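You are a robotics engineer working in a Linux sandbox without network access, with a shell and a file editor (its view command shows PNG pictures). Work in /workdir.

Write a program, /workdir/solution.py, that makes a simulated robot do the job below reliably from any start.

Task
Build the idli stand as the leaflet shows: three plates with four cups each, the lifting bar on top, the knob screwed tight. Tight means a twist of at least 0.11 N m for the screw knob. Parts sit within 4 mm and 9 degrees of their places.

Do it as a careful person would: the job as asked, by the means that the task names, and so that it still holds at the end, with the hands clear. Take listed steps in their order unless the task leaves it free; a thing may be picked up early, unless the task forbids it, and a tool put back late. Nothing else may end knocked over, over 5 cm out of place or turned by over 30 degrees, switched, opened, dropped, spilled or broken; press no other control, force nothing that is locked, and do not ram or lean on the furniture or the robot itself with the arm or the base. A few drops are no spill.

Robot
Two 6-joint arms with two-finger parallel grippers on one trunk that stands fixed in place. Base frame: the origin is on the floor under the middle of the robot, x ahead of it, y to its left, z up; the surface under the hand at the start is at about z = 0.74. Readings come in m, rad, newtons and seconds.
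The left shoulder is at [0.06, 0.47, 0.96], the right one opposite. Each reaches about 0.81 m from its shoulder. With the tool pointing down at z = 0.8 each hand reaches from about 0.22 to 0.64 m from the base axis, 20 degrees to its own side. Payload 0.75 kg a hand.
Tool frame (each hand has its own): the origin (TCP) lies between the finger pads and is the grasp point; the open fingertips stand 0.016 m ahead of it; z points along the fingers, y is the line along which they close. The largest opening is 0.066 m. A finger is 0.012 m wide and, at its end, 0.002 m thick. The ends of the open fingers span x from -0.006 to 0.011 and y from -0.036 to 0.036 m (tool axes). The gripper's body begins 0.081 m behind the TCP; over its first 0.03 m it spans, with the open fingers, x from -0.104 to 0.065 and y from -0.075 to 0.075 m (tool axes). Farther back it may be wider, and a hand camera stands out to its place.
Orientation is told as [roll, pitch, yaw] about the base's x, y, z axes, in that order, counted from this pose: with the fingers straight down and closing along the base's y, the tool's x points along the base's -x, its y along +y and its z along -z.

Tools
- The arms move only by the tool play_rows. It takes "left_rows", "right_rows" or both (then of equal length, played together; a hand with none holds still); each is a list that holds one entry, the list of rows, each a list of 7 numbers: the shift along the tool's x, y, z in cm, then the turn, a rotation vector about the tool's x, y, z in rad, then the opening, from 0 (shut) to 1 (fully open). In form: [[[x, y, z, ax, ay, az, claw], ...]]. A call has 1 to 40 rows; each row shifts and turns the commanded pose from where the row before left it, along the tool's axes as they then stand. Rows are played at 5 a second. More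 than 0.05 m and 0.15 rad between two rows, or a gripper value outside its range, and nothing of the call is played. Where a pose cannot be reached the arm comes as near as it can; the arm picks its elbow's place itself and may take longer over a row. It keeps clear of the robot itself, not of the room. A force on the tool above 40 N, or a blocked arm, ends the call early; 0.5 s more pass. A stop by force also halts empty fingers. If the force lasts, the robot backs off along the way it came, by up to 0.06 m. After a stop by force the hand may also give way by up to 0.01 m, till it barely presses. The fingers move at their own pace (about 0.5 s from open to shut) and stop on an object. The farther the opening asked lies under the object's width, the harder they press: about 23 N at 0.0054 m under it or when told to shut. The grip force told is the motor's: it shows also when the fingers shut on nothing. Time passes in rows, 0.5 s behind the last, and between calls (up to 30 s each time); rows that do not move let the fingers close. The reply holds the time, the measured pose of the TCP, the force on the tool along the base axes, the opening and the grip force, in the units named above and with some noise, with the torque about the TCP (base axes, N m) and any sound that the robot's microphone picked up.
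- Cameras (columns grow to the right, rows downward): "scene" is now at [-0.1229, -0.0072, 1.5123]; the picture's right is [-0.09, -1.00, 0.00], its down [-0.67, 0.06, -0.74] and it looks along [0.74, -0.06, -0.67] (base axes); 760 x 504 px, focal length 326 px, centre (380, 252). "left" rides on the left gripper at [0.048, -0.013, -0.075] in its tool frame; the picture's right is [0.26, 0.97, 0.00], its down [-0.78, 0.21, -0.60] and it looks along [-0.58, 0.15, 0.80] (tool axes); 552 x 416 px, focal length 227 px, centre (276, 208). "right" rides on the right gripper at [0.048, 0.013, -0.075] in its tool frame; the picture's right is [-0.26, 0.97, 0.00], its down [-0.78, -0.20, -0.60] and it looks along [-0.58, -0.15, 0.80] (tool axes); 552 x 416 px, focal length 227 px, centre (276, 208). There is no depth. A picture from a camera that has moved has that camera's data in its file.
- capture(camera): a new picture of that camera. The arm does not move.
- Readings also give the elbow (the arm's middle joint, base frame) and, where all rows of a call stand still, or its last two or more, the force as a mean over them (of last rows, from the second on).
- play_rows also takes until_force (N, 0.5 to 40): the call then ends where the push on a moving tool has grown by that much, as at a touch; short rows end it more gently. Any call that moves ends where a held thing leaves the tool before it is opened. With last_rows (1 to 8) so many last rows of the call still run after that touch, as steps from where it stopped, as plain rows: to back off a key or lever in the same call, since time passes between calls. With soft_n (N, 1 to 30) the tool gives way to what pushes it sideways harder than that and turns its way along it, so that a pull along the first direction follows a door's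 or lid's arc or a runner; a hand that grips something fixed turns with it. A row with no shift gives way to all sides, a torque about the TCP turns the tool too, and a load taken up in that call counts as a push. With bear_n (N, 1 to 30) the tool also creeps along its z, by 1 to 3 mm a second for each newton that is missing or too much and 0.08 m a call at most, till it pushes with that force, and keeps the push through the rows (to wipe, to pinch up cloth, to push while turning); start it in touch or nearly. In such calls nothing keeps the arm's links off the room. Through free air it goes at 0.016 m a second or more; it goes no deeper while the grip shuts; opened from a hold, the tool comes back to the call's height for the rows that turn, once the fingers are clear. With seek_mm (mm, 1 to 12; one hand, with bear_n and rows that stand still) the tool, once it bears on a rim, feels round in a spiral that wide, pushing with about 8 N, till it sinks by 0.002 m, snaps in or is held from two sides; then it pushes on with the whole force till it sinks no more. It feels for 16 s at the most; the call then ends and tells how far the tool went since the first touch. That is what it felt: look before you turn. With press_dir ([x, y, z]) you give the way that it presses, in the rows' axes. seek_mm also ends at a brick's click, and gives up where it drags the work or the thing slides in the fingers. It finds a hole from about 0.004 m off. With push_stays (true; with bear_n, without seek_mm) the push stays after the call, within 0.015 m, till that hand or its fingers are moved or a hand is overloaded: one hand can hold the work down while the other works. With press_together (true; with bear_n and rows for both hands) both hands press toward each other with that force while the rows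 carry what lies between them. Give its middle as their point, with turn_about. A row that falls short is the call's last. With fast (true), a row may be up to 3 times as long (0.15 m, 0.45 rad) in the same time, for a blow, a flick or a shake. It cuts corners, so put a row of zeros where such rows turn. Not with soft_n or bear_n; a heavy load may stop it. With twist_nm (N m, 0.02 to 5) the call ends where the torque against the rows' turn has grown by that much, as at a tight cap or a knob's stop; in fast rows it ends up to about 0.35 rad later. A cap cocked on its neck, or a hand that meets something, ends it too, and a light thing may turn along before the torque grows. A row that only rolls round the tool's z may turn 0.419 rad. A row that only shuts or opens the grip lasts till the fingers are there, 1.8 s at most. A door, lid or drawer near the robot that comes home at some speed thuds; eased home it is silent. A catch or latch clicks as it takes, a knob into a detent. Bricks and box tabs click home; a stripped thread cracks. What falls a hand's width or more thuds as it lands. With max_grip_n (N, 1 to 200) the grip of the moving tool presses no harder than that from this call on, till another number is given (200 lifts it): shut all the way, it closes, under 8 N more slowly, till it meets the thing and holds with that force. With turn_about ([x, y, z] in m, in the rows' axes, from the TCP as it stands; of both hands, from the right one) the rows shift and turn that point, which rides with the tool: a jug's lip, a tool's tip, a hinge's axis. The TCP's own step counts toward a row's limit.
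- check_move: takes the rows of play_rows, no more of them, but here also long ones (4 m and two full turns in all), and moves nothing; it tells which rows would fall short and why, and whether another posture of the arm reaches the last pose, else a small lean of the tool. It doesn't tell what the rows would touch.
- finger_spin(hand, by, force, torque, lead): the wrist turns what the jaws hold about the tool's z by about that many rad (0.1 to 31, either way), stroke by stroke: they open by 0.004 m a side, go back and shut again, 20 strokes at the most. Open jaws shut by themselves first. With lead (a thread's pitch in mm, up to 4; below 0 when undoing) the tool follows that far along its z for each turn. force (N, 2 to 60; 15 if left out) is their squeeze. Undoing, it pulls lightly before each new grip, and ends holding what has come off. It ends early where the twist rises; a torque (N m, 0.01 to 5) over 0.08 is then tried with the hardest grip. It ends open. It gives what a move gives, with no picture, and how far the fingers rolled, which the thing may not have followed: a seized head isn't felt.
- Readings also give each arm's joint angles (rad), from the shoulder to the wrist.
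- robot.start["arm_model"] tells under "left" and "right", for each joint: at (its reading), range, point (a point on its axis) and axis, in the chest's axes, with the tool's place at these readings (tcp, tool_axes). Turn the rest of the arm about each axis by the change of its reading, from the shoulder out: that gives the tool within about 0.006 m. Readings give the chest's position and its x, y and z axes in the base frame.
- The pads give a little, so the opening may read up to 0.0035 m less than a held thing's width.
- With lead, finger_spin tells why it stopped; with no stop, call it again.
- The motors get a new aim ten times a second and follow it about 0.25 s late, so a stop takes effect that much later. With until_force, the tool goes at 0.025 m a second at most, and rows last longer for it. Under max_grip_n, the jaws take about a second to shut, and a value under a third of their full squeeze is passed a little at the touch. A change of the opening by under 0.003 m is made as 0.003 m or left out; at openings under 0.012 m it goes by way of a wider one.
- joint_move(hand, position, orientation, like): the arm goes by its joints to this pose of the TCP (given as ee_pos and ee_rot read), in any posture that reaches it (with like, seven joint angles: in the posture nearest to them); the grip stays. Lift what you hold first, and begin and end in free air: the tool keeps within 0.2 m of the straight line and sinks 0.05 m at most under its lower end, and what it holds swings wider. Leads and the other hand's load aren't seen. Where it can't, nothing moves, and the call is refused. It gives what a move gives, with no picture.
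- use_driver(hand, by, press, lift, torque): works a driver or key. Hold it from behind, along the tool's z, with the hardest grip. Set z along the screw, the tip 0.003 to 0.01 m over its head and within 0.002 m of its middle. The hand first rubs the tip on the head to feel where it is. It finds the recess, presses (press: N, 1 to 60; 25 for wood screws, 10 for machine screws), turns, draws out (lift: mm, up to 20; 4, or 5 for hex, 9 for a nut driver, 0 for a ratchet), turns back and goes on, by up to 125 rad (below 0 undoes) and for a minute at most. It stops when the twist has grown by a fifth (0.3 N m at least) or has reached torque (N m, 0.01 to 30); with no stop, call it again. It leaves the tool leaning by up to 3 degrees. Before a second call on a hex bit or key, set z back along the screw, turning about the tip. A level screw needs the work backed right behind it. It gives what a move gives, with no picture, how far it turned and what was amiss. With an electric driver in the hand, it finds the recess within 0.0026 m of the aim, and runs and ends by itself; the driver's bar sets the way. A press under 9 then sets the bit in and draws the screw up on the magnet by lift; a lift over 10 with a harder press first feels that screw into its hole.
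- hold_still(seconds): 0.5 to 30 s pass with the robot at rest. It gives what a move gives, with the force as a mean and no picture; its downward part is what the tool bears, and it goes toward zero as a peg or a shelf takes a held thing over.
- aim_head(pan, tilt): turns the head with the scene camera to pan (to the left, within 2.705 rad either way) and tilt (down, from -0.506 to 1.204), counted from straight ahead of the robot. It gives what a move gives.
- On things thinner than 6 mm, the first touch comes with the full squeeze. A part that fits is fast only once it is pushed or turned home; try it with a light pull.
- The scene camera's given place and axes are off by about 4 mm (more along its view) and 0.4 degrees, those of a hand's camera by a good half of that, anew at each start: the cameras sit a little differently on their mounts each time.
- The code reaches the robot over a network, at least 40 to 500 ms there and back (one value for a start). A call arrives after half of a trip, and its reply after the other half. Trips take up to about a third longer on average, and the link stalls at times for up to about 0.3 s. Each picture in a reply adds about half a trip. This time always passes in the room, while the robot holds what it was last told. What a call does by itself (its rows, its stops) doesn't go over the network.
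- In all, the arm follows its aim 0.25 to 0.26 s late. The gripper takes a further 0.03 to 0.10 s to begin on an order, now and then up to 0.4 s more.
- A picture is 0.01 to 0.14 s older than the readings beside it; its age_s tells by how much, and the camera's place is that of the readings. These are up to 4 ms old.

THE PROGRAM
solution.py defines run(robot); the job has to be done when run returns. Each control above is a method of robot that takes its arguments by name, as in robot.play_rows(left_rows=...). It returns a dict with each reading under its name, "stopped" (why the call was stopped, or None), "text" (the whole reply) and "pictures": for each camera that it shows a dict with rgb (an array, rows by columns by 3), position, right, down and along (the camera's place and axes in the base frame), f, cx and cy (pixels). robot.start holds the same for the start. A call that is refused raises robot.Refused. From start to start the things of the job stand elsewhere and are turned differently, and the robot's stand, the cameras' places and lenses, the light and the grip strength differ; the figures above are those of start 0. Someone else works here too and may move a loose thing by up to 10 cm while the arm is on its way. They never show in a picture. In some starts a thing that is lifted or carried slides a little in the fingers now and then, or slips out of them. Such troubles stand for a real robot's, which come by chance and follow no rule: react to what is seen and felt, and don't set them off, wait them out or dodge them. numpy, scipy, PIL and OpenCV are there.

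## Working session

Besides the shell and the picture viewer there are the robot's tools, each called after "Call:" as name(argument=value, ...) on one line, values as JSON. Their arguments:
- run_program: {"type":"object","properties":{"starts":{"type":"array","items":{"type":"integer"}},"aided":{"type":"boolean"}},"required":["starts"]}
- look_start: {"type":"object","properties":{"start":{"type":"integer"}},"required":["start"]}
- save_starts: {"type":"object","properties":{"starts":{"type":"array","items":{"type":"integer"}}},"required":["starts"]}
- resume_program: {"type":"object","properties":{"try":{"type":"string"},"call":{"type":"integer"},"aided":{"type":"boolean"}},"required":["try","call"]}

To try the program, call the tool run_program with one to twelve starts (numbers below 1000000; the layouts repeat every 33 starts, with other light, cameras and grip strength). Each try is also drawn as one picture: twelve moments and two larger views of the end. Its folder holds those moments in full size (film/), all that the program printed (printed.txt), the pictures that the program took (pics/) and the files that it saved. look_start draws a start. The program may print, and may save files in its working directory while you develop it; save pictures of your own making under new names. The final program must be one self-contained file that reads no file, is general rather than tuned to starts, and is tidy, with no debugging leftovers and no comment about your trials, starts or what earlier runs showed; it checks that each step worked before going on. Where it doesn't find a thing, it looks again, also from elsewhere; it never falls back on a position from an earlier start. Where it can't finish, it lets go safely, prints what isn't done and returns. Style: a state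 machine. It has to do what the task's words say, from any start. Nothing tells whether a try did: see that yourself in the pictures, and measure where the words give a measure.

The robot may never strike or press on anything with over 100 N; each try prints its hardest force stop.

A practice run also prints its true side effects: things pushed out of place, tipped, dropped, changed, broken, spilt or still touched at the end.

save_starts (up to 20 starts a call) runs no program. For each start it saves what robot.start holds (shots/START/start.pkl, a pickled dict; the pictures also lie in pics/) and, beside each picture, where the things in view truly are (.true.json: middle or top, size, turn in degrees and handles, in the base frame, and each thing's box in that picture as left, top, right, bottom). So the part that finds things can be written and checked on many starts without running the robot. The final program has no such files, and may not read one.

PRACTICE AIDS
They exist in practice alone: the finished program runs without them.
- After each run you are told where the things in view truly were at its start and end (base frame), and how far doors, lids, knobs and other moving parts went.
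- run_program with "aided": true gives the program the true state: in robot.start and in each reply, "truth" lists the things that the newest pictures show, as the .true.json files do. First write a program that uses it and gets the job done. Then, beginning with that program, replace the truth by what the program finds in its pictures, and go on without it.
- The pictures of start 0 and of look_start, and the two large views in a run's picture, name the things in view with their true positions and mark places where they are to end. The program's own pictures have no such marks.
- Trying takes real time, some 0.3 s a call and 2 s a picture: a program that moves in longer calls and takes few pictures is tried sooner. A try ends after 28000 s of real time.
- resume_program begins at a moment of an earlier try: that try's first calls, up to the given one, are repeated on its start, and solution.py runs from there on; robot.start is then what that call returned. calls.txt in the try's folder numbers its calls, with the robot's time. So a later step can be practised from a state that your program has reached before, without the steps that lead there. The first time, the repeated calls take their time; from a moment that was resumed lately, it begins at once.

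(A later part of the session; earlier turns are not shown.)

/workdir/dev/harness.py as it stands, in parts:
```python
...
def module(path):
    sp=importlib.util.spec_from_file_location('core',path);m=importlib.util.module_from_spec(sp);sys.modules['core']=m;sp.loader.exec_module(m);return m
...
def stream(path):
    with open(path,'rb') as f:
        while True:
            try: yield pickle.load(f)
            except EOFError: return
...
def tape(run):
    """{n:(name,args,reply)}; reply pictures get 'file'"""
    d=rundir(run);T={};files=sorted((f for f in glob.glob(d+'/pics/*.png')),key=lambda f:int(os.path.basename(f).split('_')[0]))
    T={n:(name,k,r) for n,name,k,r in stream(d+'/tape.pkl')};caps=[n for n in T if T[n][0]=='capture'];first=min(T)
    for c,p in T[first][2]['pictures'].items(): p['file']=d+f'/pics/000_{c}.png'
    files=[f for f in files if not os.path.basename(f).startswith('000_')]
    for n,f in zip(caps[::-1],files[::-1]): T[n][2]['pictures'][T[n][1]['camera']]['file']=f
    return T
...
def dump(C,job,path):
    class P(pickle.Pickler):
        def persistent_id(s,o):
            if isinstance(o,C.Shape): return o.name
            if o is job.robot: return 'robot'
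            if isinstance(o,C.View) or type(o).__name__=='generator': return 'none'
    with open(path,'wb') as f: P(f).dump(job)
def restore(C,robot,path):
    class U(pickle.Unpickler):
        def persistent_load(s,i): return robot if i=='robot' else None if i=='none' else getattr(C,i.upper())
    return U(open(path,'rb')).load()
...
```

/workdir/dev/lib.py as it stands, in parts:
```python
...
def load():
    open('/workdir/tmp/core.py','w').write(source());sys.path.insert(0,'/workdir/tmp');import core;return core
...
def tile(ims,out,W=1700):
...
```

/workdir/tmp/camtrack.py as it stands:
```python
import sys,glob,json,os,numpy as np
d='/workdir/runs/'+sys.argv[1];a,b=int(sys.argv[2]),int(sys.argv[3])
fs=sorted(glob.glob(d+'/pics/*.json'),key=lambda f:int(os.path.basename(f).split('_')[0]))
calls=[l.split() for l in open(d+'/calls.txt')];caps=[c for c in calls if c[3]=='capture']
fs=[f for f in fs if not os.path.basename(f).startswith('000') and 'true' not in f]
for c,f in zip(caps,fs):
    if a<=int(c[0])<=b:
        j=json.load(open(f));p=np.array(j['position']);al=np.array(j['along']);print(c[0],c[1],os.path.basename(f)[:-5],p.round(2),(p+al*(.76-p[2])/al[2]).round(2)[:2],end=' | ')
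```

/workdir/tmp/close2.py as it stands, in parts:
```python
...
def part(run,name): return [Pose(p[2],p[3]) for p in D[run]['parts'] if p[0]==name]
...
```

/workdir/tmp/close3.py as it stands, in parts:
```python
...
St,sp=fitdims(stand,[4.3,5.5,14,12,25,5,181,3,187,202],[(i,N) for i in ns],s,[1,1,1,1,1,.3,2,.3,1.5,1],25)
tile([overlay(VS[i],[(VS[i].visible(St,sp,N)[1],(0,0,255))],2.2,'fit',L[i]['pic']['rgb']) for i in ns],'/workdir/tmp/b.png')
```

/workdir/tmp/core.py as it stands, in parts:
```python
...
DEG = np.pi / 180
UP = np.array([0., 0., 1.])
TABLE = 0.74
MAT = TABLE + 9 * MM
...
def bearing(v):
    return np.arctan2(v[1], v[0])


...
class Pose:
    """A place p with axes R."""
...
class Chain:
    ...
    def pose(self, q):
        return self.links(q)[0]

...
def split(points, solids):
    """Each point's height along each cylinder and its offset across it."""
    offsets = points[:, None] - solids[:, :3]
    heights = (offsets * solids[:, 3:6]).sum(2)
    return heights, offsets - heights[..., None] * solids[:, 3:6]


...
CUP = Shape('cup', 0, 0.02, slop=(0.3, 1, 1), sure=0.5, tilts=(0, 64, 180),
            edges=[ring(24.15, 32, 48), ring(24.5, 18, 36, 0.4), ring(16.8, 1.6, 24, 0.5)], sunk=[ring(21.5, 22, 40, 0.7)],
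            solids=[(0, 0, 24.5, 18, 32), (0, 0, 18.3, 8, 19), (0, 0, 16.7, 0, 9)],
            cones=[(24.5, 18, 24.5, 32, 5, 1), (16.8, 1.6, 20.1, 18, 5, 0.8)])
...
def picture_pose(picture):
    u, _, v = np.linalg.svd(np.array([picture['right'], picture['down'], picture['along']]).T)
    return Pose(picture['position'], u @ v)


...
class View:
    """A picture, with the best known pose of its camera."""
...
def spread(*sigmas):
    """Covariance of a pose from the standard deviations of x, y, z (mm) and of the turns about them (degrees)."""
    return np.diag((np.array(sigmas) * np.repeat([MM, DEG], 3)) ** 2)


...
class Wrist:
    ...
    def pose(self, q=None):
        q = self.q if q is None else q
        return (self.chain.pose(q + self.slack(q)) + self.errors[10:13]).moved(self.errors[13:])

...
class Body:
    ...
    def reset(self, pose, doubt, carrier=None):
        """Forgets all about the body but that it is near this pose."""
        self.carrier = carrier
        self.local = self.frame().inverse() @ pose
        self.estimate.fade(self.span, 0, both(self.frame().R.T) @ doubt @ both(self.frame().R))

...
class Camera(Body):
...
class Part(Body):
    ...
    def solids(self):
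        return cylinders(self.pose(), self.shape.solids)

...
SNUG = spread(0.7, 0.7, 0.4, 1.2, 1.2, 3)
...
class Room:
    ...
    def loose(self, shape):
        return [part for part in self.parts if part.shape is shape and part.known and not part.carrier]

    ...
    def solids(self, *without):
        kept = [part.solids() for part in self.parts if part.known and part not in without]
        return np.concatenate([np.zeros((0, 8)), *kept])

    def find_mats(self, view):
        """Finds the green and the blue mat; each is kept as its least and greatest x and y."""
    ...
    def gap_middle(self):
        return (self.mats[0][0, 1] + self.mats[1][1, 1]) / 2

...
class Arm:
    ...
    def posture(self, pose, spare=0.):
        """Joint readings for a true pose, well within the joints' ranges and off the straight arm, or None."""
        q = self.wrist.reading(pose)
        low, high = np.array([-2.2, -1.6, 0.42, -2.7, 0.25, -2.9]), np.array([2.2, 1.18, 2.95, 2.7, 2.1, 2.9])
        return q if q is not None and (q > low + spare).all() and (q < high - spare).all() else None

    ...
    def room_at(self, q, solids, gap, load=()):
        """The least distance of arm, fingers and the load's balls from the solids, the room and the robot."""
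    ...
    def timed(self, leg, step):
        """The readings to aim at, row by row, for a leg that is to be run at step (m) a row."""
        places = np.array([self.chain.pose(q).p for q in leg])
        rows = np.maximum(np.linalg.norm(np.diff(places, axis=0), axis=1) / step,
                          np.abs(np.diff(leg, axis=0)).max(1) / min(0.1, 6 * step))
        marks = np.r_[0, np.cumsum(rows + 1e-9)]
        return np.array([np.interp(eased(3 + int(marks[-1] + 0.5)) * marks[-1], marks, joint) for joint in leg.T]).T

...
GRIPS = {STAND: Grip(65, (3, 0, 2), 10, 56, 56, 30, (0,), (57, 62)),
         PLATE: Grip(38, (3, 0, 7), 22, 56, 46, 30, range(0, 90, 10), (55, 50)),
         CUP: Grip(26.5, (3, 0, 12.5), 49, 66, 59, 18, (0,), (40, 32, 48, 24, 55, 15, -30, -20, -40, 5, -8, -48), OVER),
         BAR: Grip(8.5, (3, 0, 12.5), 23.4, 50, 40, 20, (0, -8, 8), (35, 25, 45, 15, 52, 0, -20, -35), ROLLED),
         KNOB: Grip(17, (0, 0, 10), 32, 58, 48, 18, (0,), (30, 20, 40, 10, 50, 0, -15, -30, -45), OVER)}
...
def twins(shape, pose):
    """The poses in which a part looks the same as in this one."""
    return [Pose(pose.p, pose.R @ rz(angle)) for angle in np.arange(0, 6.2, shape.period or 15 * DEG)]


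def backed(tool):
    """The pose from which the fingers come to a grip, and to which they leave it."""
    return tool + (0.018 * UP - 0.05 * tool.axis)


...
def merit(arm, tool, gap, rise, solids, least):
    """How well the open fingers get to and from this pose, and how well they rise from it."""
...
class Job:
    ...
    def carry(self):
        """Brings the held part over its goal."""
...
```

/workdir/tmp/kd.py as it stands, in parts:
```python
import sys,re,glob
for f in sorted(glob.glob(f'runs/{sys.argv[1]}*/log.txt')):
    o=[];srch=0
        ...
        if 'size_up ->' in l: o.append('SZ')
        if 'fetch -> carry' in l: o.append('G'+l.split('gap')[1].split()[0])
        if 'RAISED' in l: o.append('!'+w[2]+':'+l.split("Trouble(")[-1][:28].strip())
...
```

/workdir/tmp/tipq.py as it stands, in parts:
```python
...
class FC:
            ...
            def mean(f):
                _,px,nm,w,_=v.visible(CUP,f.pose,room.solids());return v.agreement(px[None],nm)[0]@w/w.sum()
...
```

```bash
cd /workdir && sed -n 156,170p runs/034_start112/calls.txt | tr '\n' ';'; echo; ls runs/034_start112/pics | grep "^19\|^20[0-4]" | tr '\n' ' '; echo; python tmp/camtrack.py 034_start113 90 400 | tr '|' '\n' | awk '{print $1,$2,$3,$4,$5,$6,$7}' | tr '\n' '|' | cut -c1-4200; cat dev/mont.py
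```

```text
156 432.6 s play_rows;157 434.3 s play_rows;158 434.4 s capture;159 438.6 s play_rows;160 440.4 s play_rows;161 442.7 s play_rows;162 442.8 s capture;163 446.3 s play_rows;164 447.9 s play_rows;165 450.8 s play_rows;166 451.6 s joint_move;167 457.6 s play_rows;168 457.8 s capture;169 465.2 s play_rows;170 465.4 s capture;
192_right.json 192_right.png 197_right.json 197_right.png 203_right.json 203_right.png 
94 253.8 121_right [ 0.47 -0.13 0.87]|97 269.7 125_right [ 0.32 -0.1 0.87]|101 282.6 130_right [ 0.28 -0.26 0.95]|103 291.3 132_right [ 0.33 -0.09 0.88]|107 299.9 137_right [ 0.33 -0.12 0.88]|114 319.5 145_right [ 0.23 -0.24 0.98]|116 326.8 147_right [ 0.34 -0.29 0.95]|118 336.8 150_right [ 0.15 -0.16 0.95]|120 344.1 152_scene [-0.13 0. 1.5 ]|122 353.3 154_right [ 0.22 -0.33 1.|124 358.6 156_right [ 0.35 -0.31 1.|126 364.1 159_right [ 0.5 -0.3 1.|128 370.2 161_right [ 0.19 -0.45 1.|130 374.8 163_right [ 0.34 -0.44 0.99]|132 380.1 165_right [ 0.46 -0.41 0.95]|134 386.4 168_right [ 0.5 -0.5 0.93]|136 392.2 170_right [ 0.49 -0.44 0.99]|138 398.0 172_right [ 0.56 -0.49 0.89]|140 403.2 174_right [ 0.64 -0.4 0.92]|142 408.8 177_right [ 0.24 -0.18 0.99]|144 413.8 179_right [ 0.37 -0.16 1.|146 419.5 181_right [ 0.43 -0.21 0.93]|149 429.6 184_left [0.24 0.17 1. ]|151 434.5 187_left [0.37 0.16 0.99] [0.57|153 439.7 189_left [0.44 0.2 0.93] [0.87|155 444.3 191_left [0.58 0.22 0.89] [0.93|157 450.0 193_left [0.22 0.32 1. ]|159 454.8 195_left [0.36 0.3 1. ]|161 459.8 198_left [0.5 0.29 1. ]|163 465.4 200_left [0.2 0.44 1. ]|165 470.2 202_left [0.34 0.43 1. ]|167 475.0 204_left [0.49 0.43 1. ]|170 486.7 208_right [ 0.27 -0.18 0.87]|174 495.5 212_right [ 0.29 -0.2 0.87]|176 505.2 214_right [0.25 0.04 0.86] [|181 514.9 220_right [0.22 0.05 0.87] [|184 528.1 223_right [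 0.53 -0.38 0.87]|189 538.3 228_right [ 0.51 -0.35 0.87]|191 542.6 231_right [ 0.43 -0.15 0.86]|197 553.0 237_right [ 0.46 -0.17 0.87]|199 561.6 239_right [ 0.51 -0.1 0.88]|203 570.0 243_right [ 0.54 -0.1 0.87]|206 592.2 247_right [ 0.24 -0. 0.87]|211 601.6 252_right [0.21 0.01 0.89] [|214 615.2 256_left [0.56 0.46 0.85] [0.6|218 623.3 260_left [0.55 0.42 0.87] [0.59|220 632.4 262_left [0.4 0.03 1.01] [2.22|221 632.9 263_scene [-0.13 0. 1.5 ]|229 651.1 271_left [0.43 0.07 0.92] [1.84|232 663.8 274_right [ 0.38 -0.46 0.88]|237 673.8 280_right [ 0.37 -0.44 0.87]|239 682.4 282_right [ 0.45 -0.11 0.92]|244 691.4 287_right [ 0.47 -0.13 0.93]|247 702.6 290_right [ 0.46 -0.24 0.87]|251 711.2 295_right [ 0.47 -0.27 0.87]|254 730.5 298_right [0.26 0.04 0.91] [|259 739.3 303_right [0.23 0.05 0.92] [|262 755.6 307_right [ 0.6 -0.38 0.88]|267 765.8 312_right [ 0.59 -0.35 0.87]|269 770.8 314_right [ 0.43 -0.15 0.91]|275 781.8 320_right [ 0.46 -0.17 0.92]|278 793.7 324_right [ 0.47 -0.31 0.86]|282 802.2 328_right [ 0.48 -0.35 0.86]|284 811.9 330_right [ 0.22 -0.02 0.91]|289 821.6 335_right [ 0.19 -0. 0.92]|292 834.7 339_left [0.38 0.52 0.85] [0.25|296 843.0 343_left [0.37 0.48 0.87] [0.27|298 852.6 345_left [0.4 0.04 1. ]|299 853.3 346_scene [-0.13 0. 1.5 ]|308 872.5 355_left [0.43 0.07 0.97] [2.28|311 884.4 358_right [ 0.4 -0.33 0.86]|315 893.1 362_right [ 0.4 -0.36 0.86]|317 902.2 365_right [ 0.31 -0.02 0.96]|322 910.9 370_right [ 0.27 -0.02 0.97]|324 918.7 372_right [ 0.35 -0.34 0.86]|332 939.5 380_right [ 0.23 -0.24 0.98]|334 946.8 382_right [ 0.34 -0.3 0.95]|336 957.6 385_right [ 0.15 -0.16 0.95]|338 965.5 387_right [ 0.21 -0.46 0.97]|340 970.0 389_right [ 0.22 -0.41 0.95]|342 976.1 391_scene [-0.13 0. 1.5 ]|344 986.1 393_right [ 0.22 -0.33 0.99]|346 990.7 395_right [ 0.35 -0.31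 1.|348 995.7 397_right [ 0.5 -0.3 1.|350 1001.7 399_right [ 0.19 -0.45 1.|352 1006.1 401_right [ 0.34 -0.44 1.|354 1011.2 403_right [ 0.46 -0.41 0.95]|356 1015.8 405_right [ 0.49 -0.44 0.99]|358 1021.0 407_right [ 0.56 -0.49 0.89]|360 1025.9 409_right [ 0.64 -0.4 0.92]|362 1031.5 412_right [ 0.24 -0.18 0.99]|364 1036.4 414_right [ 0.37 -0.16 0.99]|366 1042.9 416_right [ 0.51 -0.15 1.|369 1053.1 419_left [0.24 0.17 1. ]|371 1058.2 421_left [0.37 0.16 1. ]|373 1063.7 423_left [0.43 0.2 0.93] [|375 1068.7 425_left [0.56 0.15 0.89] [0.91|377 1074.8 427_left [0.22 0.32 1. ]|379 1079.4 429_left [0.36 0.3 1. ]|381 1084.3 431_left [0.5 0.29 1. ]|383 1090.2 434_left [0.2 0.44 0.99] [0.44|385 1095.0 436_left [0.23 0.42 0.95] [0.42|387 1100.1 438_left [0.34 0.43 0.99] [0.59|389 1104.9 440_left [0.49 0.43 1. ]|392 1115.9 443_right [ 0.57 -0.34 0.86]|397 1126.5 448_right [ 0.57 -0.37 0.86]|400 1139.8 451_right [0.27 0.05 0.96] [|      |
import sys
from PIL import Image,ImageDraw
def mont(files,out,cols=3,scale=1.,rot=True):
    ims=[]
    for f in files:
        m=Image.open(f).convert('RGB')
        if rot and 'scene' not in f and m.size==(552,416): m=m.rotate(180)
        if scale!=1: m=m.resize((int(m.width*scale),int(m.height*scale)),Image.LANCZOS)
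        ImageDraw.Draw(m).text((3,3),f.split('/')[-1],fill=(255,255,0));ims.append(m)
    w=max(m.width for m in ims);h=max(m.height for m in ims)
    W=Image.new('RGB',(w*cols,h*((len(ims)+cols-1)//cols)))
    for i,m in enumerate(ims): W.paste(m,((i%cols)*w,(i//cols)*h))
    W.save(out)
if __name__=='__main__': mont(sys.argv[4:],sys.argv[1],int(sys.argv[2]),float(sys.argv[3]))
```

View /workdir/runs/034_start113/film.png

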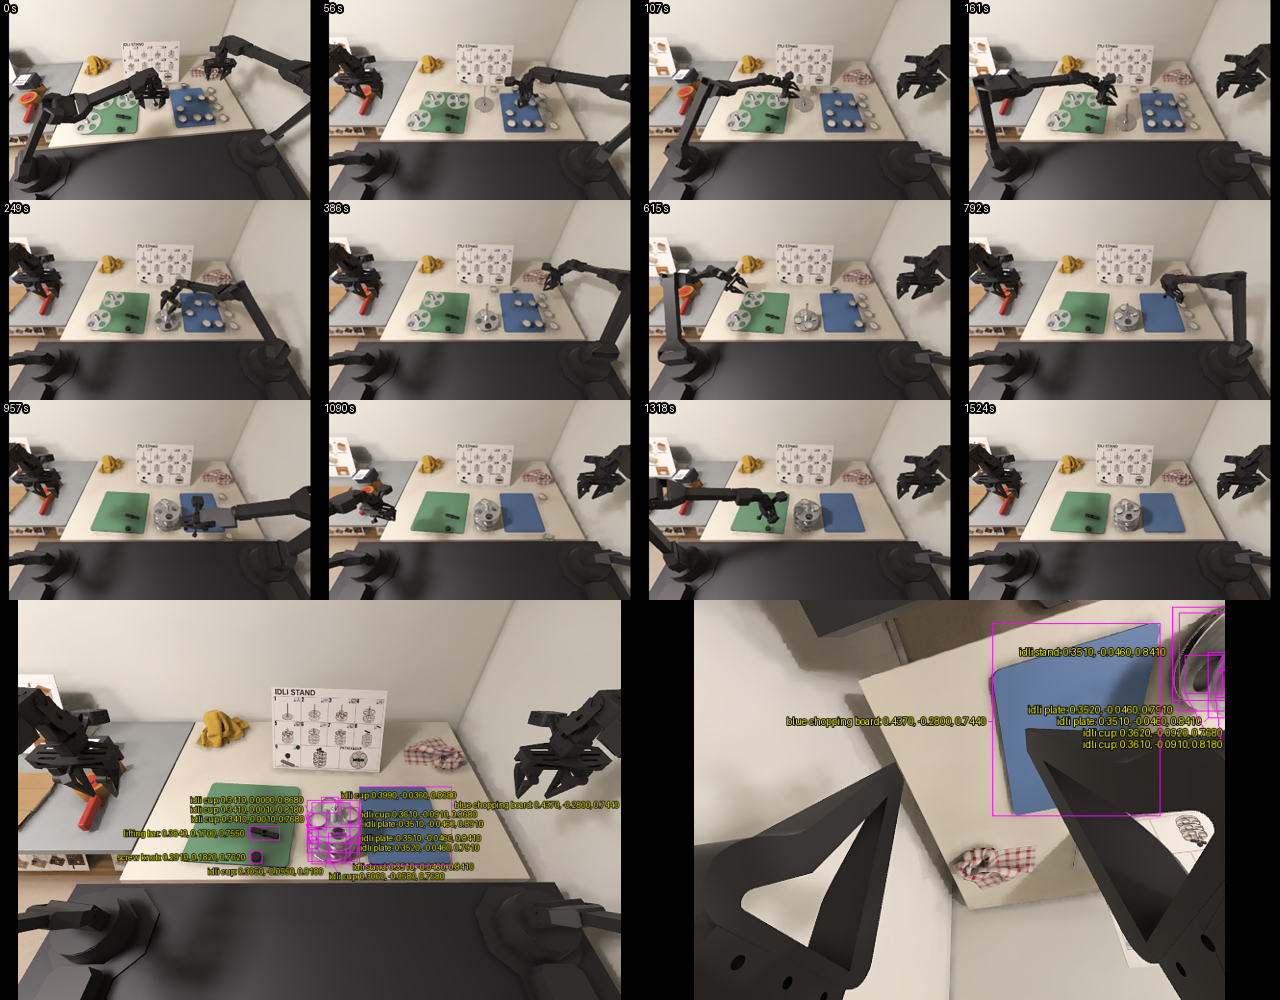

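```bash
cd /workdir && python dev/mont.py tmp/a.png 3 0.7 runs/034_start112/pics/{192,197,203}_right.png runs/034_start113/pics/{132,137,145}_right.png; sed -n 101,114p runs/034_start113/calls.txt | tr '\n' ';'
cat > solution.py <<'E'
import numpy as np
def run(robot):
    r=robot.start;print(r['right_ee_pos'],r['right_ee_rot'],r['right_finger_gap'],r['stopped'],r['text'][:300])
    robot.capture(camera='right');robot.capture(camera='scene')
E
```

```text
101 282.6 s capture;102 291.1 s play_rows;103 291.3 s capture;104 295.4 s play_rows;105 297.3 s play_rows;106 299.6 s play_rows;107 299.9 s capture;108 304.7 s play_rows;109 307.2 s play_rows;110 308.8 s play_rows;111 311.7 s play_rows;112 312.7 s joint_move;113 319.3 s play_rows;114 319.5 s capture;
```

View /workdir/tmp/a.png

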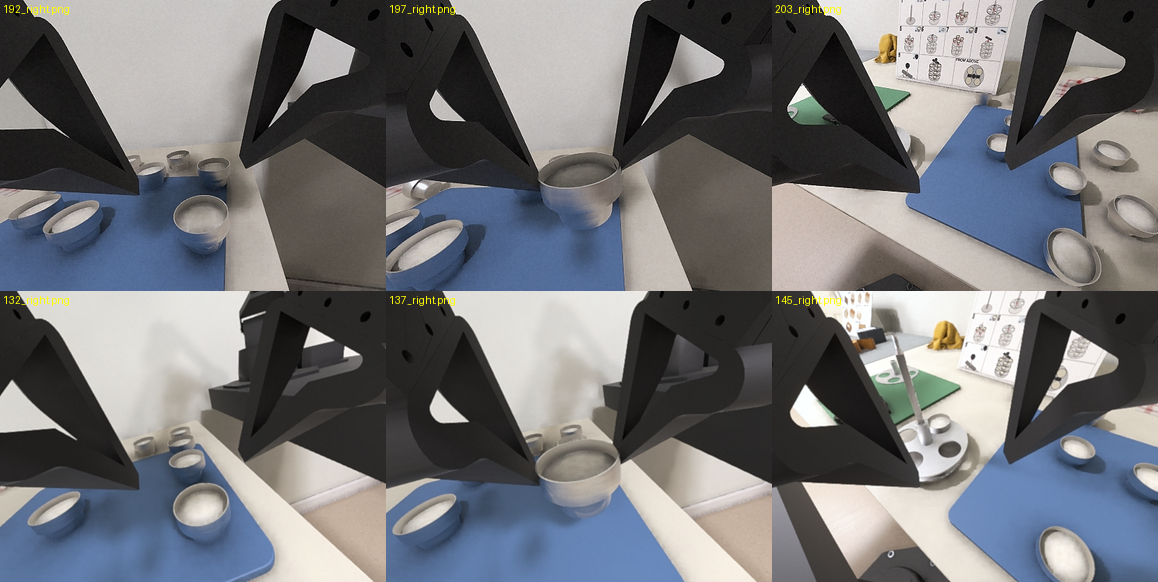

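Call:
resume_program(try="034_start112", call=163, aided=true)

```text
start 112: the program ran to its end; ended at 447 s after 2 calls; force stops 0; side effects: idli cup0 on the floor; picture: runs/035_start112/film.png
truly, at the start (base frame, m): idli stand middle [0.464, -0.054, 0.841], turned -95.0 degrees; idli plate middle [0.627, 0.39, 0.774], turned 19.0 degrees; idli cup middle [0.346, -0.278, 0.765], turned 81.0 degrees; idli cup middle [0.556, -0.282, 0.765], turned 102.0 degrees; idli cup middle [0.344, -0.38, 0.765], turned -126.0 degrees; idli cup middle [0.447, -0.198, 0.765], turned -90.0 degrees; idli plate middle [0.573, 0.154, 0.774], turned -79.0 degrees; idli cup middle [0.54, -0.45, 0.756], turned -87.0 degrees; idli cup middle [0.447, -0.376, 0.765], turned -87.0 degrees; idli cup middle [0.527, -0.198, 0.765], turned -90.0 degrees; idli cup middle [0.481, -0.268, 0.765], turned 178.0 degrees; idli plate middle [0.369, 0.366, 0.774], turned -82.0 degrees; idli cup middle [0.426, -0.457, 0.756], turned 165.0 degrees; idli cup middle [0.662, -0.172, 0.761], turned 164.0 degrees; idli cup middle [0.709, -0.26, 0.756], turned -39.0 degrees; idli cup middle [0.67, -0.388, 0.761], turned 75.0 degrees
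truly, at the end (base frame, m): idli stand middle [0.388, -0.036, 0.841], turned -131.0 degrees; idli plate middle [0.627, 0.39, 0.774], turned 19.0 degrees; idli cup middle [-0.15, -0.35, 0.019], turned 145.0 degrees; idli cup middle [0.556, -0.282, 0.765], turned 102.0 degrees; idli cup middle [0.344, -0.38, 0.765], turned -126.0 degrees; idli cup middle [0.383, 0.011, 0.768], turned -72.0 degrees; idli plate middle [0.388, -0.036, 0.791], turned -129.0 degrees; idli cup middle [0.54, -0.45, 0.756], turned -87.0 degrees; idli cup middle [0.447, -0.376, 0.765], turned -87.0 degrees; idli cup middle [0.435, -0.03, 0.768], turned -71.0 degrees; idli cup middle [0.481, -0.268, 0.765], turned 178.0 degrees; idli plate middle [0.369, 0.366, 0.774], turned -82.0 degrees; idli cup middle [0.426, -0.457, 0.756], turned 165.0 degrees; idli cup middle [0.662, -0.172, 0.761], turned 164.0 degrees; idli cup middle [0.709, -0.26, 0.756], turned -39.0 degrees; idli cup middle [0.67, -0.388, 0.761], turned 75.0 degrees
[0.3465, -0.2335, 0.8728] [0.003, -0.698, -1.043] 0.0008 stopped in row 7 (right hand): the held thing left the tool; the commanded pose is now the measured one clock: 446.3
left_ee_pos: [0.2789, 0.4544, 1.0817]
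left_ee_rot: [0.054, -0.027, -0.002]
left_ft_force: [0.4, -0.3, 0.1]
left_wrist_torque: [-0.01, -0.02, 0.01]
left_finger_gap: 0.046
left_grip_force: 0.1
left_joint angles: [0.122, -0.473, 0.0, 1.953, -0.058, 1.641, 0.115]
left_elbow: [-0.0232, 0.479
```

Call:
resume_program(try="034_start113", call=108, aided=true)

```text
start 113: the program ran to its end; ended at 305 s after 2 calls; force stops 0; side effects: idli cup3 on the floor; picture: runs/036_start113/film.png
truly, at the start (base frame, m): idli stand middle [0.493, -0.038, 0.841], turned 179.0 degrees; idli plate middle [0.534, 0.32, 0.774], turned -94.0 degrees; idli cup middle [0.309, -0.453, 0.756], turned -57.0 degrees; idli cup middle [0.472, -0.435, 0.756], turned -96.0 degrees; idli cup middle [0.317, -0.362, 0.765], turned -90.0 degrees; idli cup middle [0.397, -0.198, 0.765], turned -90.0 degrees; idli plate middle [0.522, 0.149, 0.774], turned -83.0 degrees; idli cup middle [0.479, -0.267, 0.765], turned -158.0 degrees; idli cup middle [0.395, -0.45, 0.756], turned -26.0 degrees; idli cup middle [0.319, -0.197, 0.765], turned 30.0 degrees; idli cup middle [0.319, -0.289, 0.765], turned 23.0 degrees; idli plate middle [0.364, 0.383, 0.774], turned 89.0 degrees; idli cup middle [0.477, -0.362, 0.765], turned -90.0 degrees; idli cup middle [0.624, -0.11, 0.756], turned 119.0 degrees; idli cup middle [0.613, -0.271, 0.76], turned 161.0 degrees; idli cup middle [0.549, -0.456, 0.756], turned -43.0 degrees
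truly, at the end (base frame, m): idli stand middle [0.351, -0.046, 0.841], turned 147.0 degrees; idli plate middle [0.534, 0.32, 0.774], turned -94.0 degrees; idli cup middle [0.309, -0.453, 0.756], turned -57.0 degrees; idli cup middle [0.472, -0.435, 0.756], turned -96.0 degrees; idli cup middle [0.317, -0.362, 0.765], turned -90.0 degrees; idli cup middle [0.003, -0.523, 0.023], turned -145.0 degrees; idli plate middle [0.352, -0.046, 0.791], turned -121.0 degrees; idli cup middle [0.479, -0.267, 0.765], turned -158.0 degrees; idli cup middle [0.395, -0.45, 0.756], turned -26.0 degrees; idli cup middle [0.398, -0.034, 0.768], turned 16.0 degrees; idli cup middle [0.319, -0.289, 0.765], turned 23.0 degrees; idli plate middle [0.364, 0.383, 0.774], turned 89.0 degrees; idli cup middle [0.477, -0.362, 0.765], turned -90.0 degrees; idli cup middle [0.624, -0.11, 0.756], turned 119.0 degrees; idli cup middle [0.613, -0.271, 0.76], turned 161.0 degrees; idli cup middle [0.549, -0.456, 0.756], turned -43.0 degrees
[0.2933, -0.1561, 0.9233] [0.012, -0.56, -1.515] 0.0293 stopped in row 7 (right hand): the held thing left the tool; the commanded pose is now the measured one clock: 304.7
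left_ee_pos: [0.2703, 0.4433, 1.0822]
left_ee_rot: [-0.059, -0.002, 0.023]
left_ft_force: [0.6, -0.4, -0.8]
left_wrist_torque: [0.0, 0.0, 0.05]
left_finger_gap: 0.046
left_grip_force: 0.1
left_joint angles: [0.07, -0.49, 0.0, 1.963, 0.059, 1.66, 0.098]
left_elbow: [-0.0279, 0.476, 1.252
```

```bash
cd /workdir && cat dev/moves.py; cat dev/lib.py; cat > tmp/falls.py <<'E'
import sys,glob,os;sys.path[:0]=['/workdir/dev'];import numpy as np,harness as H
np.set_printoptions(precision=3,suppress=True)
for d in sorted(glob.glob('/workdir/runs/0[12][0-9]_*')):
    if not os.path.exists(d+'/tape.pkl') or int(os.path.basename(d)[:3]) not in (18,19,20,21,24,26): continue
    T=list(H.stream(d+'/tape.pkl'))
    for i,(n,name,k,r) in enumerate(T):
        if isinstance(r,dict) and r.get('stopped') and 'left the tool' in r['stopped']:
            side='left' if 'left_rows' in k else 'right'
            print(os.path.basename(d),n,side,np.array(r[side+'_ee_pos']),T[i-1][3].get(side+'_finger_gap') or T[i-2][3].get(side+'_finger_gap'))
E
python tmp/falls.py | head -90; python - <<'E'
import sys;sys.path[:0]=['/workdir/dev'];import harness as H
T=list(H.stream('/workdir/runs/026_start42/tape.pkl'));print([t for t in T if t[1]=='capture'][20][3]['truth'][:2])
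E
```

```text
"""python dev/moves.py RUN [n0 n1]: true jumps of things between calls"""
import sys;sys.path[:0]=['/workdir/dev'];import harness as H,numpy as np
n0,n1=(int(sys.argv[2]),int(sys.argv[3])) if len(sys.argv)>2 else (0,10**9);last={}
for n,name,k,r in H.stream(H.rundir(sys.argv[1])+'/tape.pkl'):
    if n>n1: break
    if isinstance(r,str) or not r.get('truth'): continue
    if n==0: print(r['truth'][0])
    for t in r['truth']:
        c=np.array(t['centre']);L=last.setdefault(t['name'],[])
        if not any(np.abs(c-o).max()<.0025 and (abs(y-t.get('yaw',0))<3 or 'cup' in t['name']) for o,y in L):
            L.append((c,t.get('yaw',0)))
            if n>=n0 and n>0: print(n,name,t['name'],c,t.get('yaw',0),'tilt',t.get('tilt'),'L',r.get('left_ee_pos'),'R',r.get('right_ee_pos'))
import glob,sys,types,pickle,numpy as np,cv2
np.set_printoptions(precision=3,suppress=True,linewidth=200)
def source(): return '\n'.join(open(f).read().rstrip('\n')+'\n' for f in sorted(glob.glob('/workdir/src/[a-z]_*.py'))).replace('\n\n\n\n','\n\n\n')
def load():
    open('/workdir/tmp/core.py','w').write(source());sys.path.insert(0,'/workdir/tmp');import core;return core
def overlay(view,items,sc=2,box=None,rgb=None,text=None):
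    """items: list of pixel arrays"""
    im=np.clip(view.image[:,:,::-1] if rgb is None else rgb[:,:,::-1],0,255).astype(np.uint8);im=cv2.resize(im,None,fx=sc,fy=sc,interpolation=cv2.INTER_CUBIC)
    for uv,c in items:
        for p in uv:
            if abs(p).max()<3000: cv2.circle(im,tuple(int(round(x)) for x in (p+.5)*sc-.5),1 if sc>2 else 0,c,-1) if sc>2 else cv2.rectangle(im,tuple(int(round(x)) for x in (p+.5)*sc-1),tuple(int(round(x)) for x in (p+.5)*sc),c,-1)
    if isinstance(box,str):
        uv=np.concatenate([i[0] for i in items]);box=[*np.clip(uv.min(0)-10,0,None),*(uv.max(0)+10)]
    if box is not None: b=[int(x*sc) for x in box];im=im[b[1]:b[3],b[0]:b[2]]
    if view.image.shape[0]==416: im=im[::-1,::-1]
    im=np.ascontiguousarray(im)
    if text: cv2.putText(im,text,(2,12),0,.42,(0,0,0),3);cv2.putText(im,text,(2,12),0,.42,(0,255,255),1)
    return im
def tile(ims,out,W=1700):
    rows=[[]];x=0
    for m in ims:
        if x+m.shape[1]>W and rows[-1]: rows.append([]);x=0
        rows[-1].append(m);x+=m.shape[1]
    W=max(sum(m.shape[1] for m in r) for r in rows);O=np.zeros((sum(max(m.shape[0] for m in r) for r in rows),W,3),np.uint8);y=0
    for r in rows:
        x=0
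        for m in r: O[y:y+m.shape[0],x:x+m.shape[1]]=m;x+=m.shape[1]
        y+=max(m.shape[0] for m in r)
    cv2.imwrite(out,O)
018_start6 122 right [ 0.49  -0.202  0.832] 0.0474
019_start1 160 right [ 0.607 -0.039  0.825] 0.0475
019_start2 130 right [ 0.402 -0.286  0.842] 0.0483
019_start2 376 right [ 0.647 -0.451  0.83 ] 0.0479
019_start5 295 right [ 0.441 -0.448  0.884] 0.048
019_start9 157 left [0.409 0.31  0.975] 0.0212
020_start17 310 right [ 0.4   -0.371  0.955] 0.0476
020_start2 169 right [ 0.296 -0.317  0.834] 0.0483
020_start2 217 right [ 0.543 -0.33   0.84 ] 0.0483
020_start2 255 left [0.52  0.326 0.853] 0.0205
020_start2 288 left [0.497 0.199 0.855] 0.0209
020_start20 111 right [ 0.341 -0.131  0.84 ] 0.0473
021_start11 164 right [ 0.29  -0.238  0.837] 0.0475
021_start19 140 right [ 0.518 -0.218  0.837] 0.0482
021_start26 91 right [ 0.5   -0.15   0.837] 0.0483
024_start23 128 right [ 0.421 -0.134  0.842] 0.0475
024_start28 182 right [ 0.473 -0.233  0.826] 0.0473
024_start28 300 right [ 0.574 -0.348  0.824] 0.0475
024_start30 67 left [0.521 0.206 0.861] 0.0209
024_start35 178 right [ 0.404 -0.383  0.948] 0.0476
026_start33 111 right [ 0.509 -0.195  0.836] 0.0473
026_start33 184 left [0.416 0.382 0.968] 0.021
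026_start33 237 right [ 0.454 -0.358  0.839] 0.0483
026_start33 248 right [ 0.455 -0.361  0.851] 0.0479
026_start34 163 right [ 0.609 -0.04   0.824] 0.0476
026_start37 133 right [ 0.287 -0.243  0.849] 0.0481
026_start37 220 right [ 0.475 -0.319  0.839] 0.0481
026_start37 244 left [0.572 0.406 0.853] 0.0209
026_start39 262 left [0.656 0.423 0.868] None
026_start40 90 right [ 0.397 -0.268  0.834] 0.0475
026_start40 115 right [ 0.314 -0.276  0.827] 0.0475
026_start76 272 right [ 0.522 -0.441  0.822] 0.0482
[{'name': 'idli stand', 'centre': [0.393, -0.059, 0.841], 'size': [0.14, 0.14, 0.202], 'yaw': 51.0, 'tilt': 0, 'foot_top_z': [0.74, 0.942]}, {'name': 'idli plate', 'centre': [0.637, 0.381, 0.774], 'size': [0.152, 0.152, 0.05], 'yaw': 160.0, 'tilt': 0, 'foot_top_z': [0.749, 0.799]}]
```

```bash
cd /workdir && cat > tmp/falls.py <<'E'
import sys,glob,os;sys.path[:0]=['/workdir/dev'];import numpy as np,harness as H
np.set_printoptions(precision=3,suppress=True)
for d in sorted(glob.glob('/workdir/runs/0[12][0-9]_*')):
    if not os.path.exists(d+'/tape.pkl') or int(os.path.basename(d)[:3]) not in (18,19,20,21,24,26): continue
    T=list(H.stream(d+'/tape.pkl'))
    for i,(n,name,k,r) in enumerate(T):
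        if isinstance(r,dict) and r.get('stopped') and 'left the tool' in r['stopped']:
            side='left' if 'left_rows' in k else 'right';nm='cup' if side=='right' else 'plate';p=np.array(r[side+'_ee_pos'])
            old=[np.array(t['centre']) for x in T[:i] if isinstance(x[3],dict) for t in x[3].get('truth') or [] if nm in t['name']]
            old=np.array(old);new=None
            for x in T[i:i+14]:
                for t in (x[3].get('truth') or []) if isinstance(x[3],dict) else []:
                    c=np.array(t['centre'])
                    if new is None and nm in t['name'] and np.abs(old-c).max(1).min()>.002 and c[2]<.80: new=t
            if new: c=np.array(new['centre']);print(nm,'h %.0f'%((p[2]-.785-.01*(nm=='plate'))*1e3),'went %.0f'%(np.linalg.norm(c[:2]-p[:2])*1e3),'tilt',new['tilt'],end=' | ')
            else: print(nm,'h %.0f ?'%((p[2]-.785)*1e3),end=' | ')
E
python tmp/falls.py
```

```text
cup h 46 ? | cup h 39 went 12 tilt 0 | cup h 57 went 23 tilt 63 | cup h 45 went 6 tilt 0 | cup h 99 went 31 tilt 0 | plate h 190 ? | cup h 170 went 47 tilt 63 | cup h 49 ? | cup h 55 went 5 tilt 0 | plate h 58 went 8 tilt 0 | plate h 60 went 4 tilt 0 | cup h 55 went 56 tilt 0 | cup h 51 went 79 tilt 180 | cup h 52 went 6 tilt 0 | cup h 52 ? | cup h 56 went 158 tilt 63 | cup h 41 ? | cup h 39 went 49 tilt 63 | plate h 76 ? | cup h 163 went 112 tilt 63 | cup h 51 ? | plate h 183 ? | cup h 54 went 7 tilt 0 | cup h 66 went 3 tilt 1 | cup h 39 went 4 tilt 0 | cup h 64 went 10 tilt 0 | cup h 54 went 5 tilt 0 | plate h 68 ? | plate h 83 ? | cup h 49 went 35 tilt 3 | cup h 41 ? | cup h 36 went 14 tilt 0 | 
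```

```bash
cd /workdir && cat > tmp/routes.py <<'E'
"""python tmp/routes.py GLOB [v]: exposure of the carries, planned with the current src"""
import sys,glob,os,time,re,pickle;sys.path[:0]=['/workdir/dev'];import numpy as np,harness as H,lib
lib.load();C=H.module('/workdir/tmp/core.py');from core import *
class R:
    Refused=Exception
def risk(job,arm,legs):
    qs=np.concatenate([arm.timed(l,.022) for l in legs]);P=np.array([(arm.wrist.pose(q)@arm.held.local).p for q in qs])
    d=np.minimum(P[:,0]-(job.room.front-.035),P[:,1]+.56);h=np.maximum(P[:,2]-MAT,0)
    f=lambda d:.5*(.6*np.exp(-d/(.005+.2*h))+.4*np.exp(-d/(.02+.9*h)))
    p=np.where(d>0,f(np.abs(d)),1-f(np.abs(d)));return p,P,d,h
def states(pattern):
    for d in sorted(glob.glob('/workdir/runs/'+pattern)):
        for l in open(d+'/log.txt'):
            if 'fetch -> carry' in l: yield d,int(l.split()[0])
if __name__=='__main__':
  out=[]
  for d,n in states(sys.argv[1]):
    job=H.restore(C,R(),f'{d}/state_{n}.pkl');arm,plan=job.arm,job.plan
    if not plan.seat: continue
    got=[];arm.play=lambda legs,*a: got.append(legs);job.look_at_held=lambda: set(job.room.parts);t=time.process_time()
    try: job.carry()
    except Trouble as e: print(d,n,e);continue
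    t=time.process_time()-t;legs=sum(got,[]);p,P,dd,h=risk(job,arm,legs)
    k=job.seats.index(plan.seat);out.append((plan.part.shape.name,k,p.mean(),len(p),h.max(),dd.min(),dd[0],dd[-1],t,len(legs),p[0],p[-1]))
    if len(sys.argv)>2: print(os.path.basename(d),n,out[-1][:2],np.round(out[-1][2:],3))
  pickle.dump(out,open('/workdir/tmp/routes.pkl','wb'))
  for k in range(17):
    a=np.array([o[2:] for o in out if o[1]==k])
    if len(a): print(k,[o[0] for o in out if o[1]==k][0],len(a),'risk %.3f rows %.0f hmax %.3f dmin %.3f d0 %.3f d1 %.3f cpu %.1f legs %.1f p0 %.3f p1 %.3f'%tuple(a.mean(0)),'worst dmin %.3f'%a[:,3].min())
  a=np.array([o[2:] for o in out]);print('mean risk',a[:,0].mean().round(4),'exposure',(a[:,0]*a[:,1]).mean().round(3),'rows',a[:,1].mean().round(1),'cpu',a[:,6].mean().round(2),a[:,6].max().round(1))
E
time python tmp/routes.py '026_*'
```

```text
/workdir/runs/026_start42 127 the right arm finds no free way
0 plate 12 risk 0.095 rows 31 hmax 0.236 dmin 0.096 d0 0.290 d1 0.096 cpu 0.2 legs 3.0 p0 0.008 p1 0.163 worst dmin 0.068
1 cup 13 risk 0.100 rows 23 hmax 0.110 dmin 0.064 d0 0.101 d1 0.093 cpu 0.2 legs 2.5 p0 0.078 p1 0.067 worst dmin 0.023
2 cup 13 risk 0.097 rows 24 hmax 0.128 dmin 0.078 d0 0.136 d1 0.104 cpu 0.6 legs 2.1 p0 0.047 p1 0.040 worst dmin -0.014
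3 cup 13 risk 0.093 rows 29 hmax 0.100 dmin 0.071 d0 0.180 d1 0.102 cpu 1.2 legs 3.0 p0 0.030 p1 0.051 worst dmin -0.026
4 cup 15 risk 0.182 rows 41 hmax 0.136 dmin 0.014 d0 0.172 d1 0.082 cpu 2.9 legs 2.7 p0 0.037 p1 0.066 worst dmin -0.044
5 plate 13 risk 0.149 rows 37 hmax 0.237 dmin 0.095 d0 0.125 d1 0.095 cpu 0.2 legs 3.0 p0 0.053 p1 0.165 worst dmin 0.067
6 cup 12 risk 0.071 rows 23 hmax 0.113 dmin 0.101 d0 0.182 d1 0.128 cpu 0.1 legs 2.2 p0 0.064 p1 0.071 worst dmin 0.024
7 cup 12 risk 0.123 rows 36 hmax 0.197 dmin 0.075 d0 0.216 d1 0.094 cpu 1.5 legs 2.8 p0 0.020 p1 0.093 worst dmin -0.008
8 cup 12 risk 0.140 rows 35 hmax 0.188 dmin 0.056 d0 0.209 d1 0.063 cpu 0.7 legs 2.7 p0 0.029 p1 0.148 worst dmin -0.025
9 cup 12 risk 0.072 rows 31 hmax 0.112 dmin 0.085 d0 0.214 d1 0.096 cpu 0.6 legs 1.6 p0 0.023 p1 0.103 worst dmin 0.002
10 plate 13 risk 0.091 rows 40 hmax 0.236 dmin 0.093 d0 0.336 d1 0.093 cpu 0.2 legs 3.0 p0 0.005 p1 0.169 worst dmin 0.067
11 cup 12 risk 0.093 rows 33 hmax 0.175 dmin 0.094 d0 0.154 d1 0.111 cpu 0.2 legs 2.6 p0 0.035 p1 0.120 worst dmin 0.049
12 cup 12 risk 0.121 rows 36 hmax 0.204 dmin 0.091 d0 0.142 d1 0.114 cpu 0.2 legs 2.8 p0 0.047 p1 0.113 worst dmin 0.056
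13 cup 12 risk 0.144 rows 38 hmax 0.212 dmin 0.073 d0 0.141 d1 0.080 cpu 0.3 legs 2.9 p0 0.054 p1 0.169 worst dmin 0.020
14 cup 12 risk 0.103 rows 35 hmax 0.183 dmin 0.072 d0 0.174 d1 0.077 cpu 0.3 legs 2.6 p0 0.032 p1 0.167 worst dmin 0.028
15 bar 12 risk 0.137 rows 37 hmax 0.256 dmin 0.095 d0 0.155 d1 0.095 cpu 0.2 legs 3.1 p0 0.028 p1 0.165 worst dmin 0.067
16 knob 14 risk 0.185 rows 31 hmax 0.251 dmin 0.075 d0 0.081 d1 0.096 cpu 0.3 legs 2.9 p0 0.092 p1 0.164 worst dmin 0.035
mean risk 0.1186 exposure 4.381 rows 32.9 cpu 0.62 7.9
real	2m28.776s
user	2m27.121s
sys	0m0.241s
```

```bash
cd /workdir && cat > tmp/plan_view.py <<'E'
import sys,pickle;sys.path[:0]=['/workdir/dev'];from lib import *;load();from core import *;import harness as H
ims=[]
for run in sys.argv[1:]:
    import json,glob
    f=sorted(glob.glob(f'/workdir/runs/{run}/pics/00[1-9]_scene.png'))[0];j=json.load(open(f[:-4]+'.json'));j['rgb']=cv2.imread(f)[:,:,::-1]
    P=np.array(j['position']);A=np.array([j['right'],j['down'],j['along']]);ff=j.get('f') or j.get('focal');cx,cy=j.get('cx',380),j.get('cy',252)
    xs,ys=np.arange(1.0,.15,-.002),np.arange(.65,-.7,-.002);G=np.stack(np.meshgrid(xs,ys,[.74],indexing='ij'),-1)[:,:,0];c=(G-P)@A.T
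    im=cv2.remap(cv2.imread(f),np.float32(c[...,0]/c[...,2]*ff+cx-.5),np.float32(c[...,1]/c[...,2]*ff+cy-.5),cv2.INTER_CUBIC)
    for x in np.arange(.2,1,.1): r=int((1-x)/.002);im[r,::4]=(0,0,255);cv2.putText(im,'%.1f'%x,(0,r),0,.35,(0,0,255))
    for y in np.arange(-.6,.61,.1): r=int((.65-y)/.002);im[::4,r]=(0,0,255);cv2.putText(im,'%.1f'%y,(r,10),0,.35,(0,0,255))
    ims.append(im)
tile(ims,'/workdir/tmp/b.png',1400)
E
python tmp/plan_view.py 034_start32 034_start112 034_start113 034_start126
```

```text
(no output)
```

View /workdir/tmp/b.png

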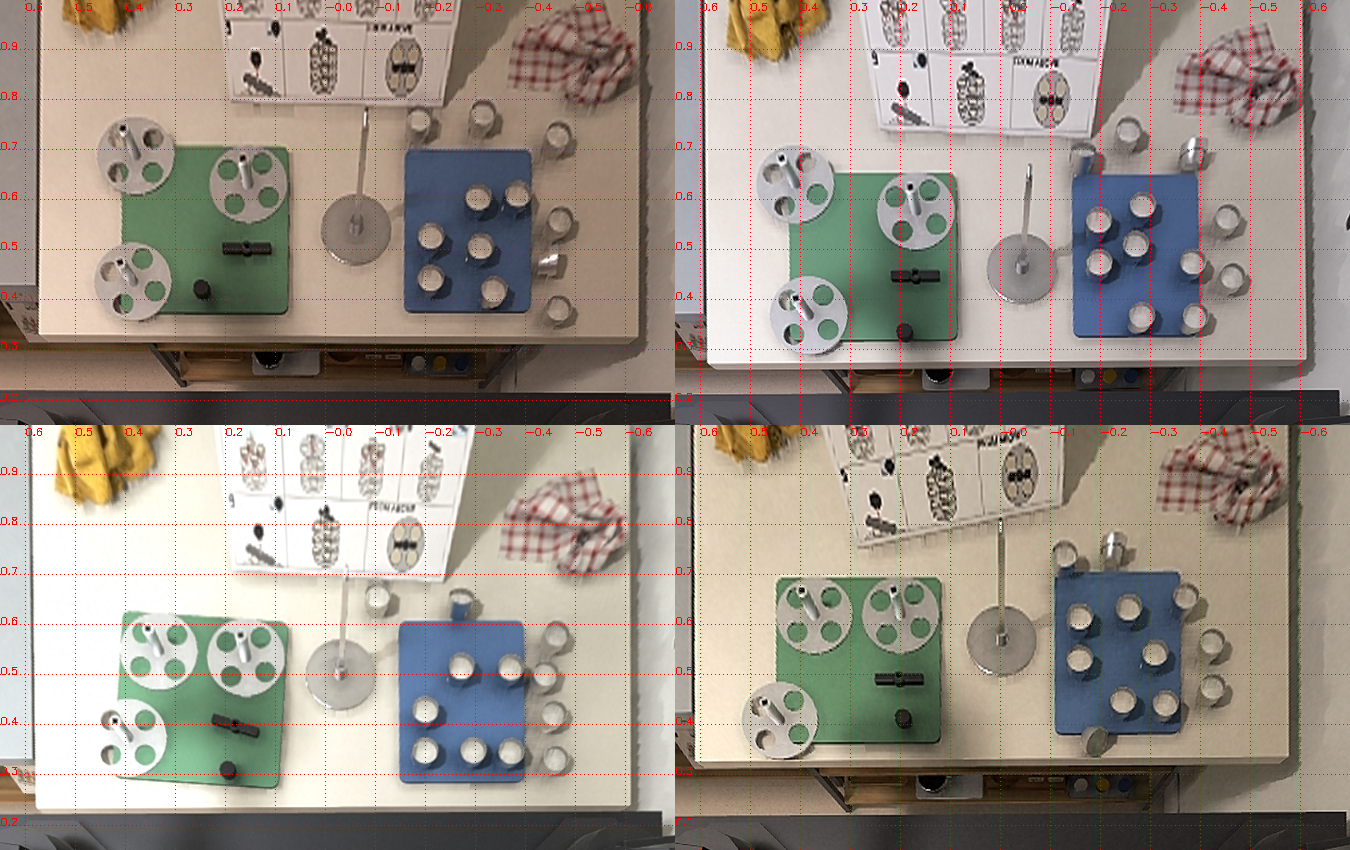

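```bash
cd /workdir && cat > tmp/far.py <<'E'
import sys,glob,os,time;sys.path[:0]=['/workdir/dev'];import numpy as np,harness as H,lib,cv2,json
lib.load();C=H.module('/workdir/tmp/core.py');from core import *
class R: Refused=Exception
d='/workdir/runs/033_start72';job=H.restore(C,R(),sorted(glob.glob(d+'/state_[0-9]*.pkl'),key=lambda f:int(f.split('_')[-1][:-4]))[5])
f='/workdir/runs/034_start32/pics/006_scene.png';j=json.load(open(f[:-4]+'.json'));print(j.keys())
pic=dict(rgb=cv2.imread(f)[:,:,::-1].copy(),position=j['position'],right=j['right'],down=j['down'],along=j['along'],f=j.get('f') or j.get('focal'),cx=j.get('cx',380),cy=j.get('cy',252))
room=job.room;cam=Camera(room.estimate,picture_pose(pic),spread(5,5,7,.45,.45,.45));room.find_mats(View(pic,cam));print(room.mats,room.front,room.back,room.gap_middle())
cups=room.loose(CUP)
for c in cups[1:]: c.known=False
c=cups[0];c.reset(Pose([.731,-.177,TABLE]),SNUG);arm=job.right;g=GRIPS[CUP];print(arm.wrist.errors)
for (hold,cost),lean in zip(g.holds,(40, 32, 48, 24, 55, 15)):
  for tw in twins(CUP,c.pose()):
    t=tw@hold;q=arm.posture(t,.04)
    if q is not None: print(lean,round(bearing(t.axis)/DEG),q.round(2),[ (round(arm.room_at(x,room.solids(c),.066)*1e3,1) if x is not None else None) for x in [arm.posture(p,.04) for p in (t,t+.007*UP,t+.055*UP,backed(t))]],round(merit(arm,t,.066,.055,room.solids(c),1e-3),1))
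E
python tmp/far.py
```

```text
dict_keys(['position', 'right', 'down', 'along', 'f', 'cx', 'cy', 'age_s'])
[array([[0.37 , 0.076],
       [0.698, 0.402]]), array([[ 0.374, -0.402],
       [ 0.69 , -0.156]])] 0.3700000000000002 0.6980000000000005 -0.03999999999999948
[-0.006  0.004 -0.003  0.012 -0.015 -0.046 -0.     0.001 -0.006 -0.003 -0.002  0.001  0.001 -0.    -0.     0.    -0.001  0.    -0.001]
```

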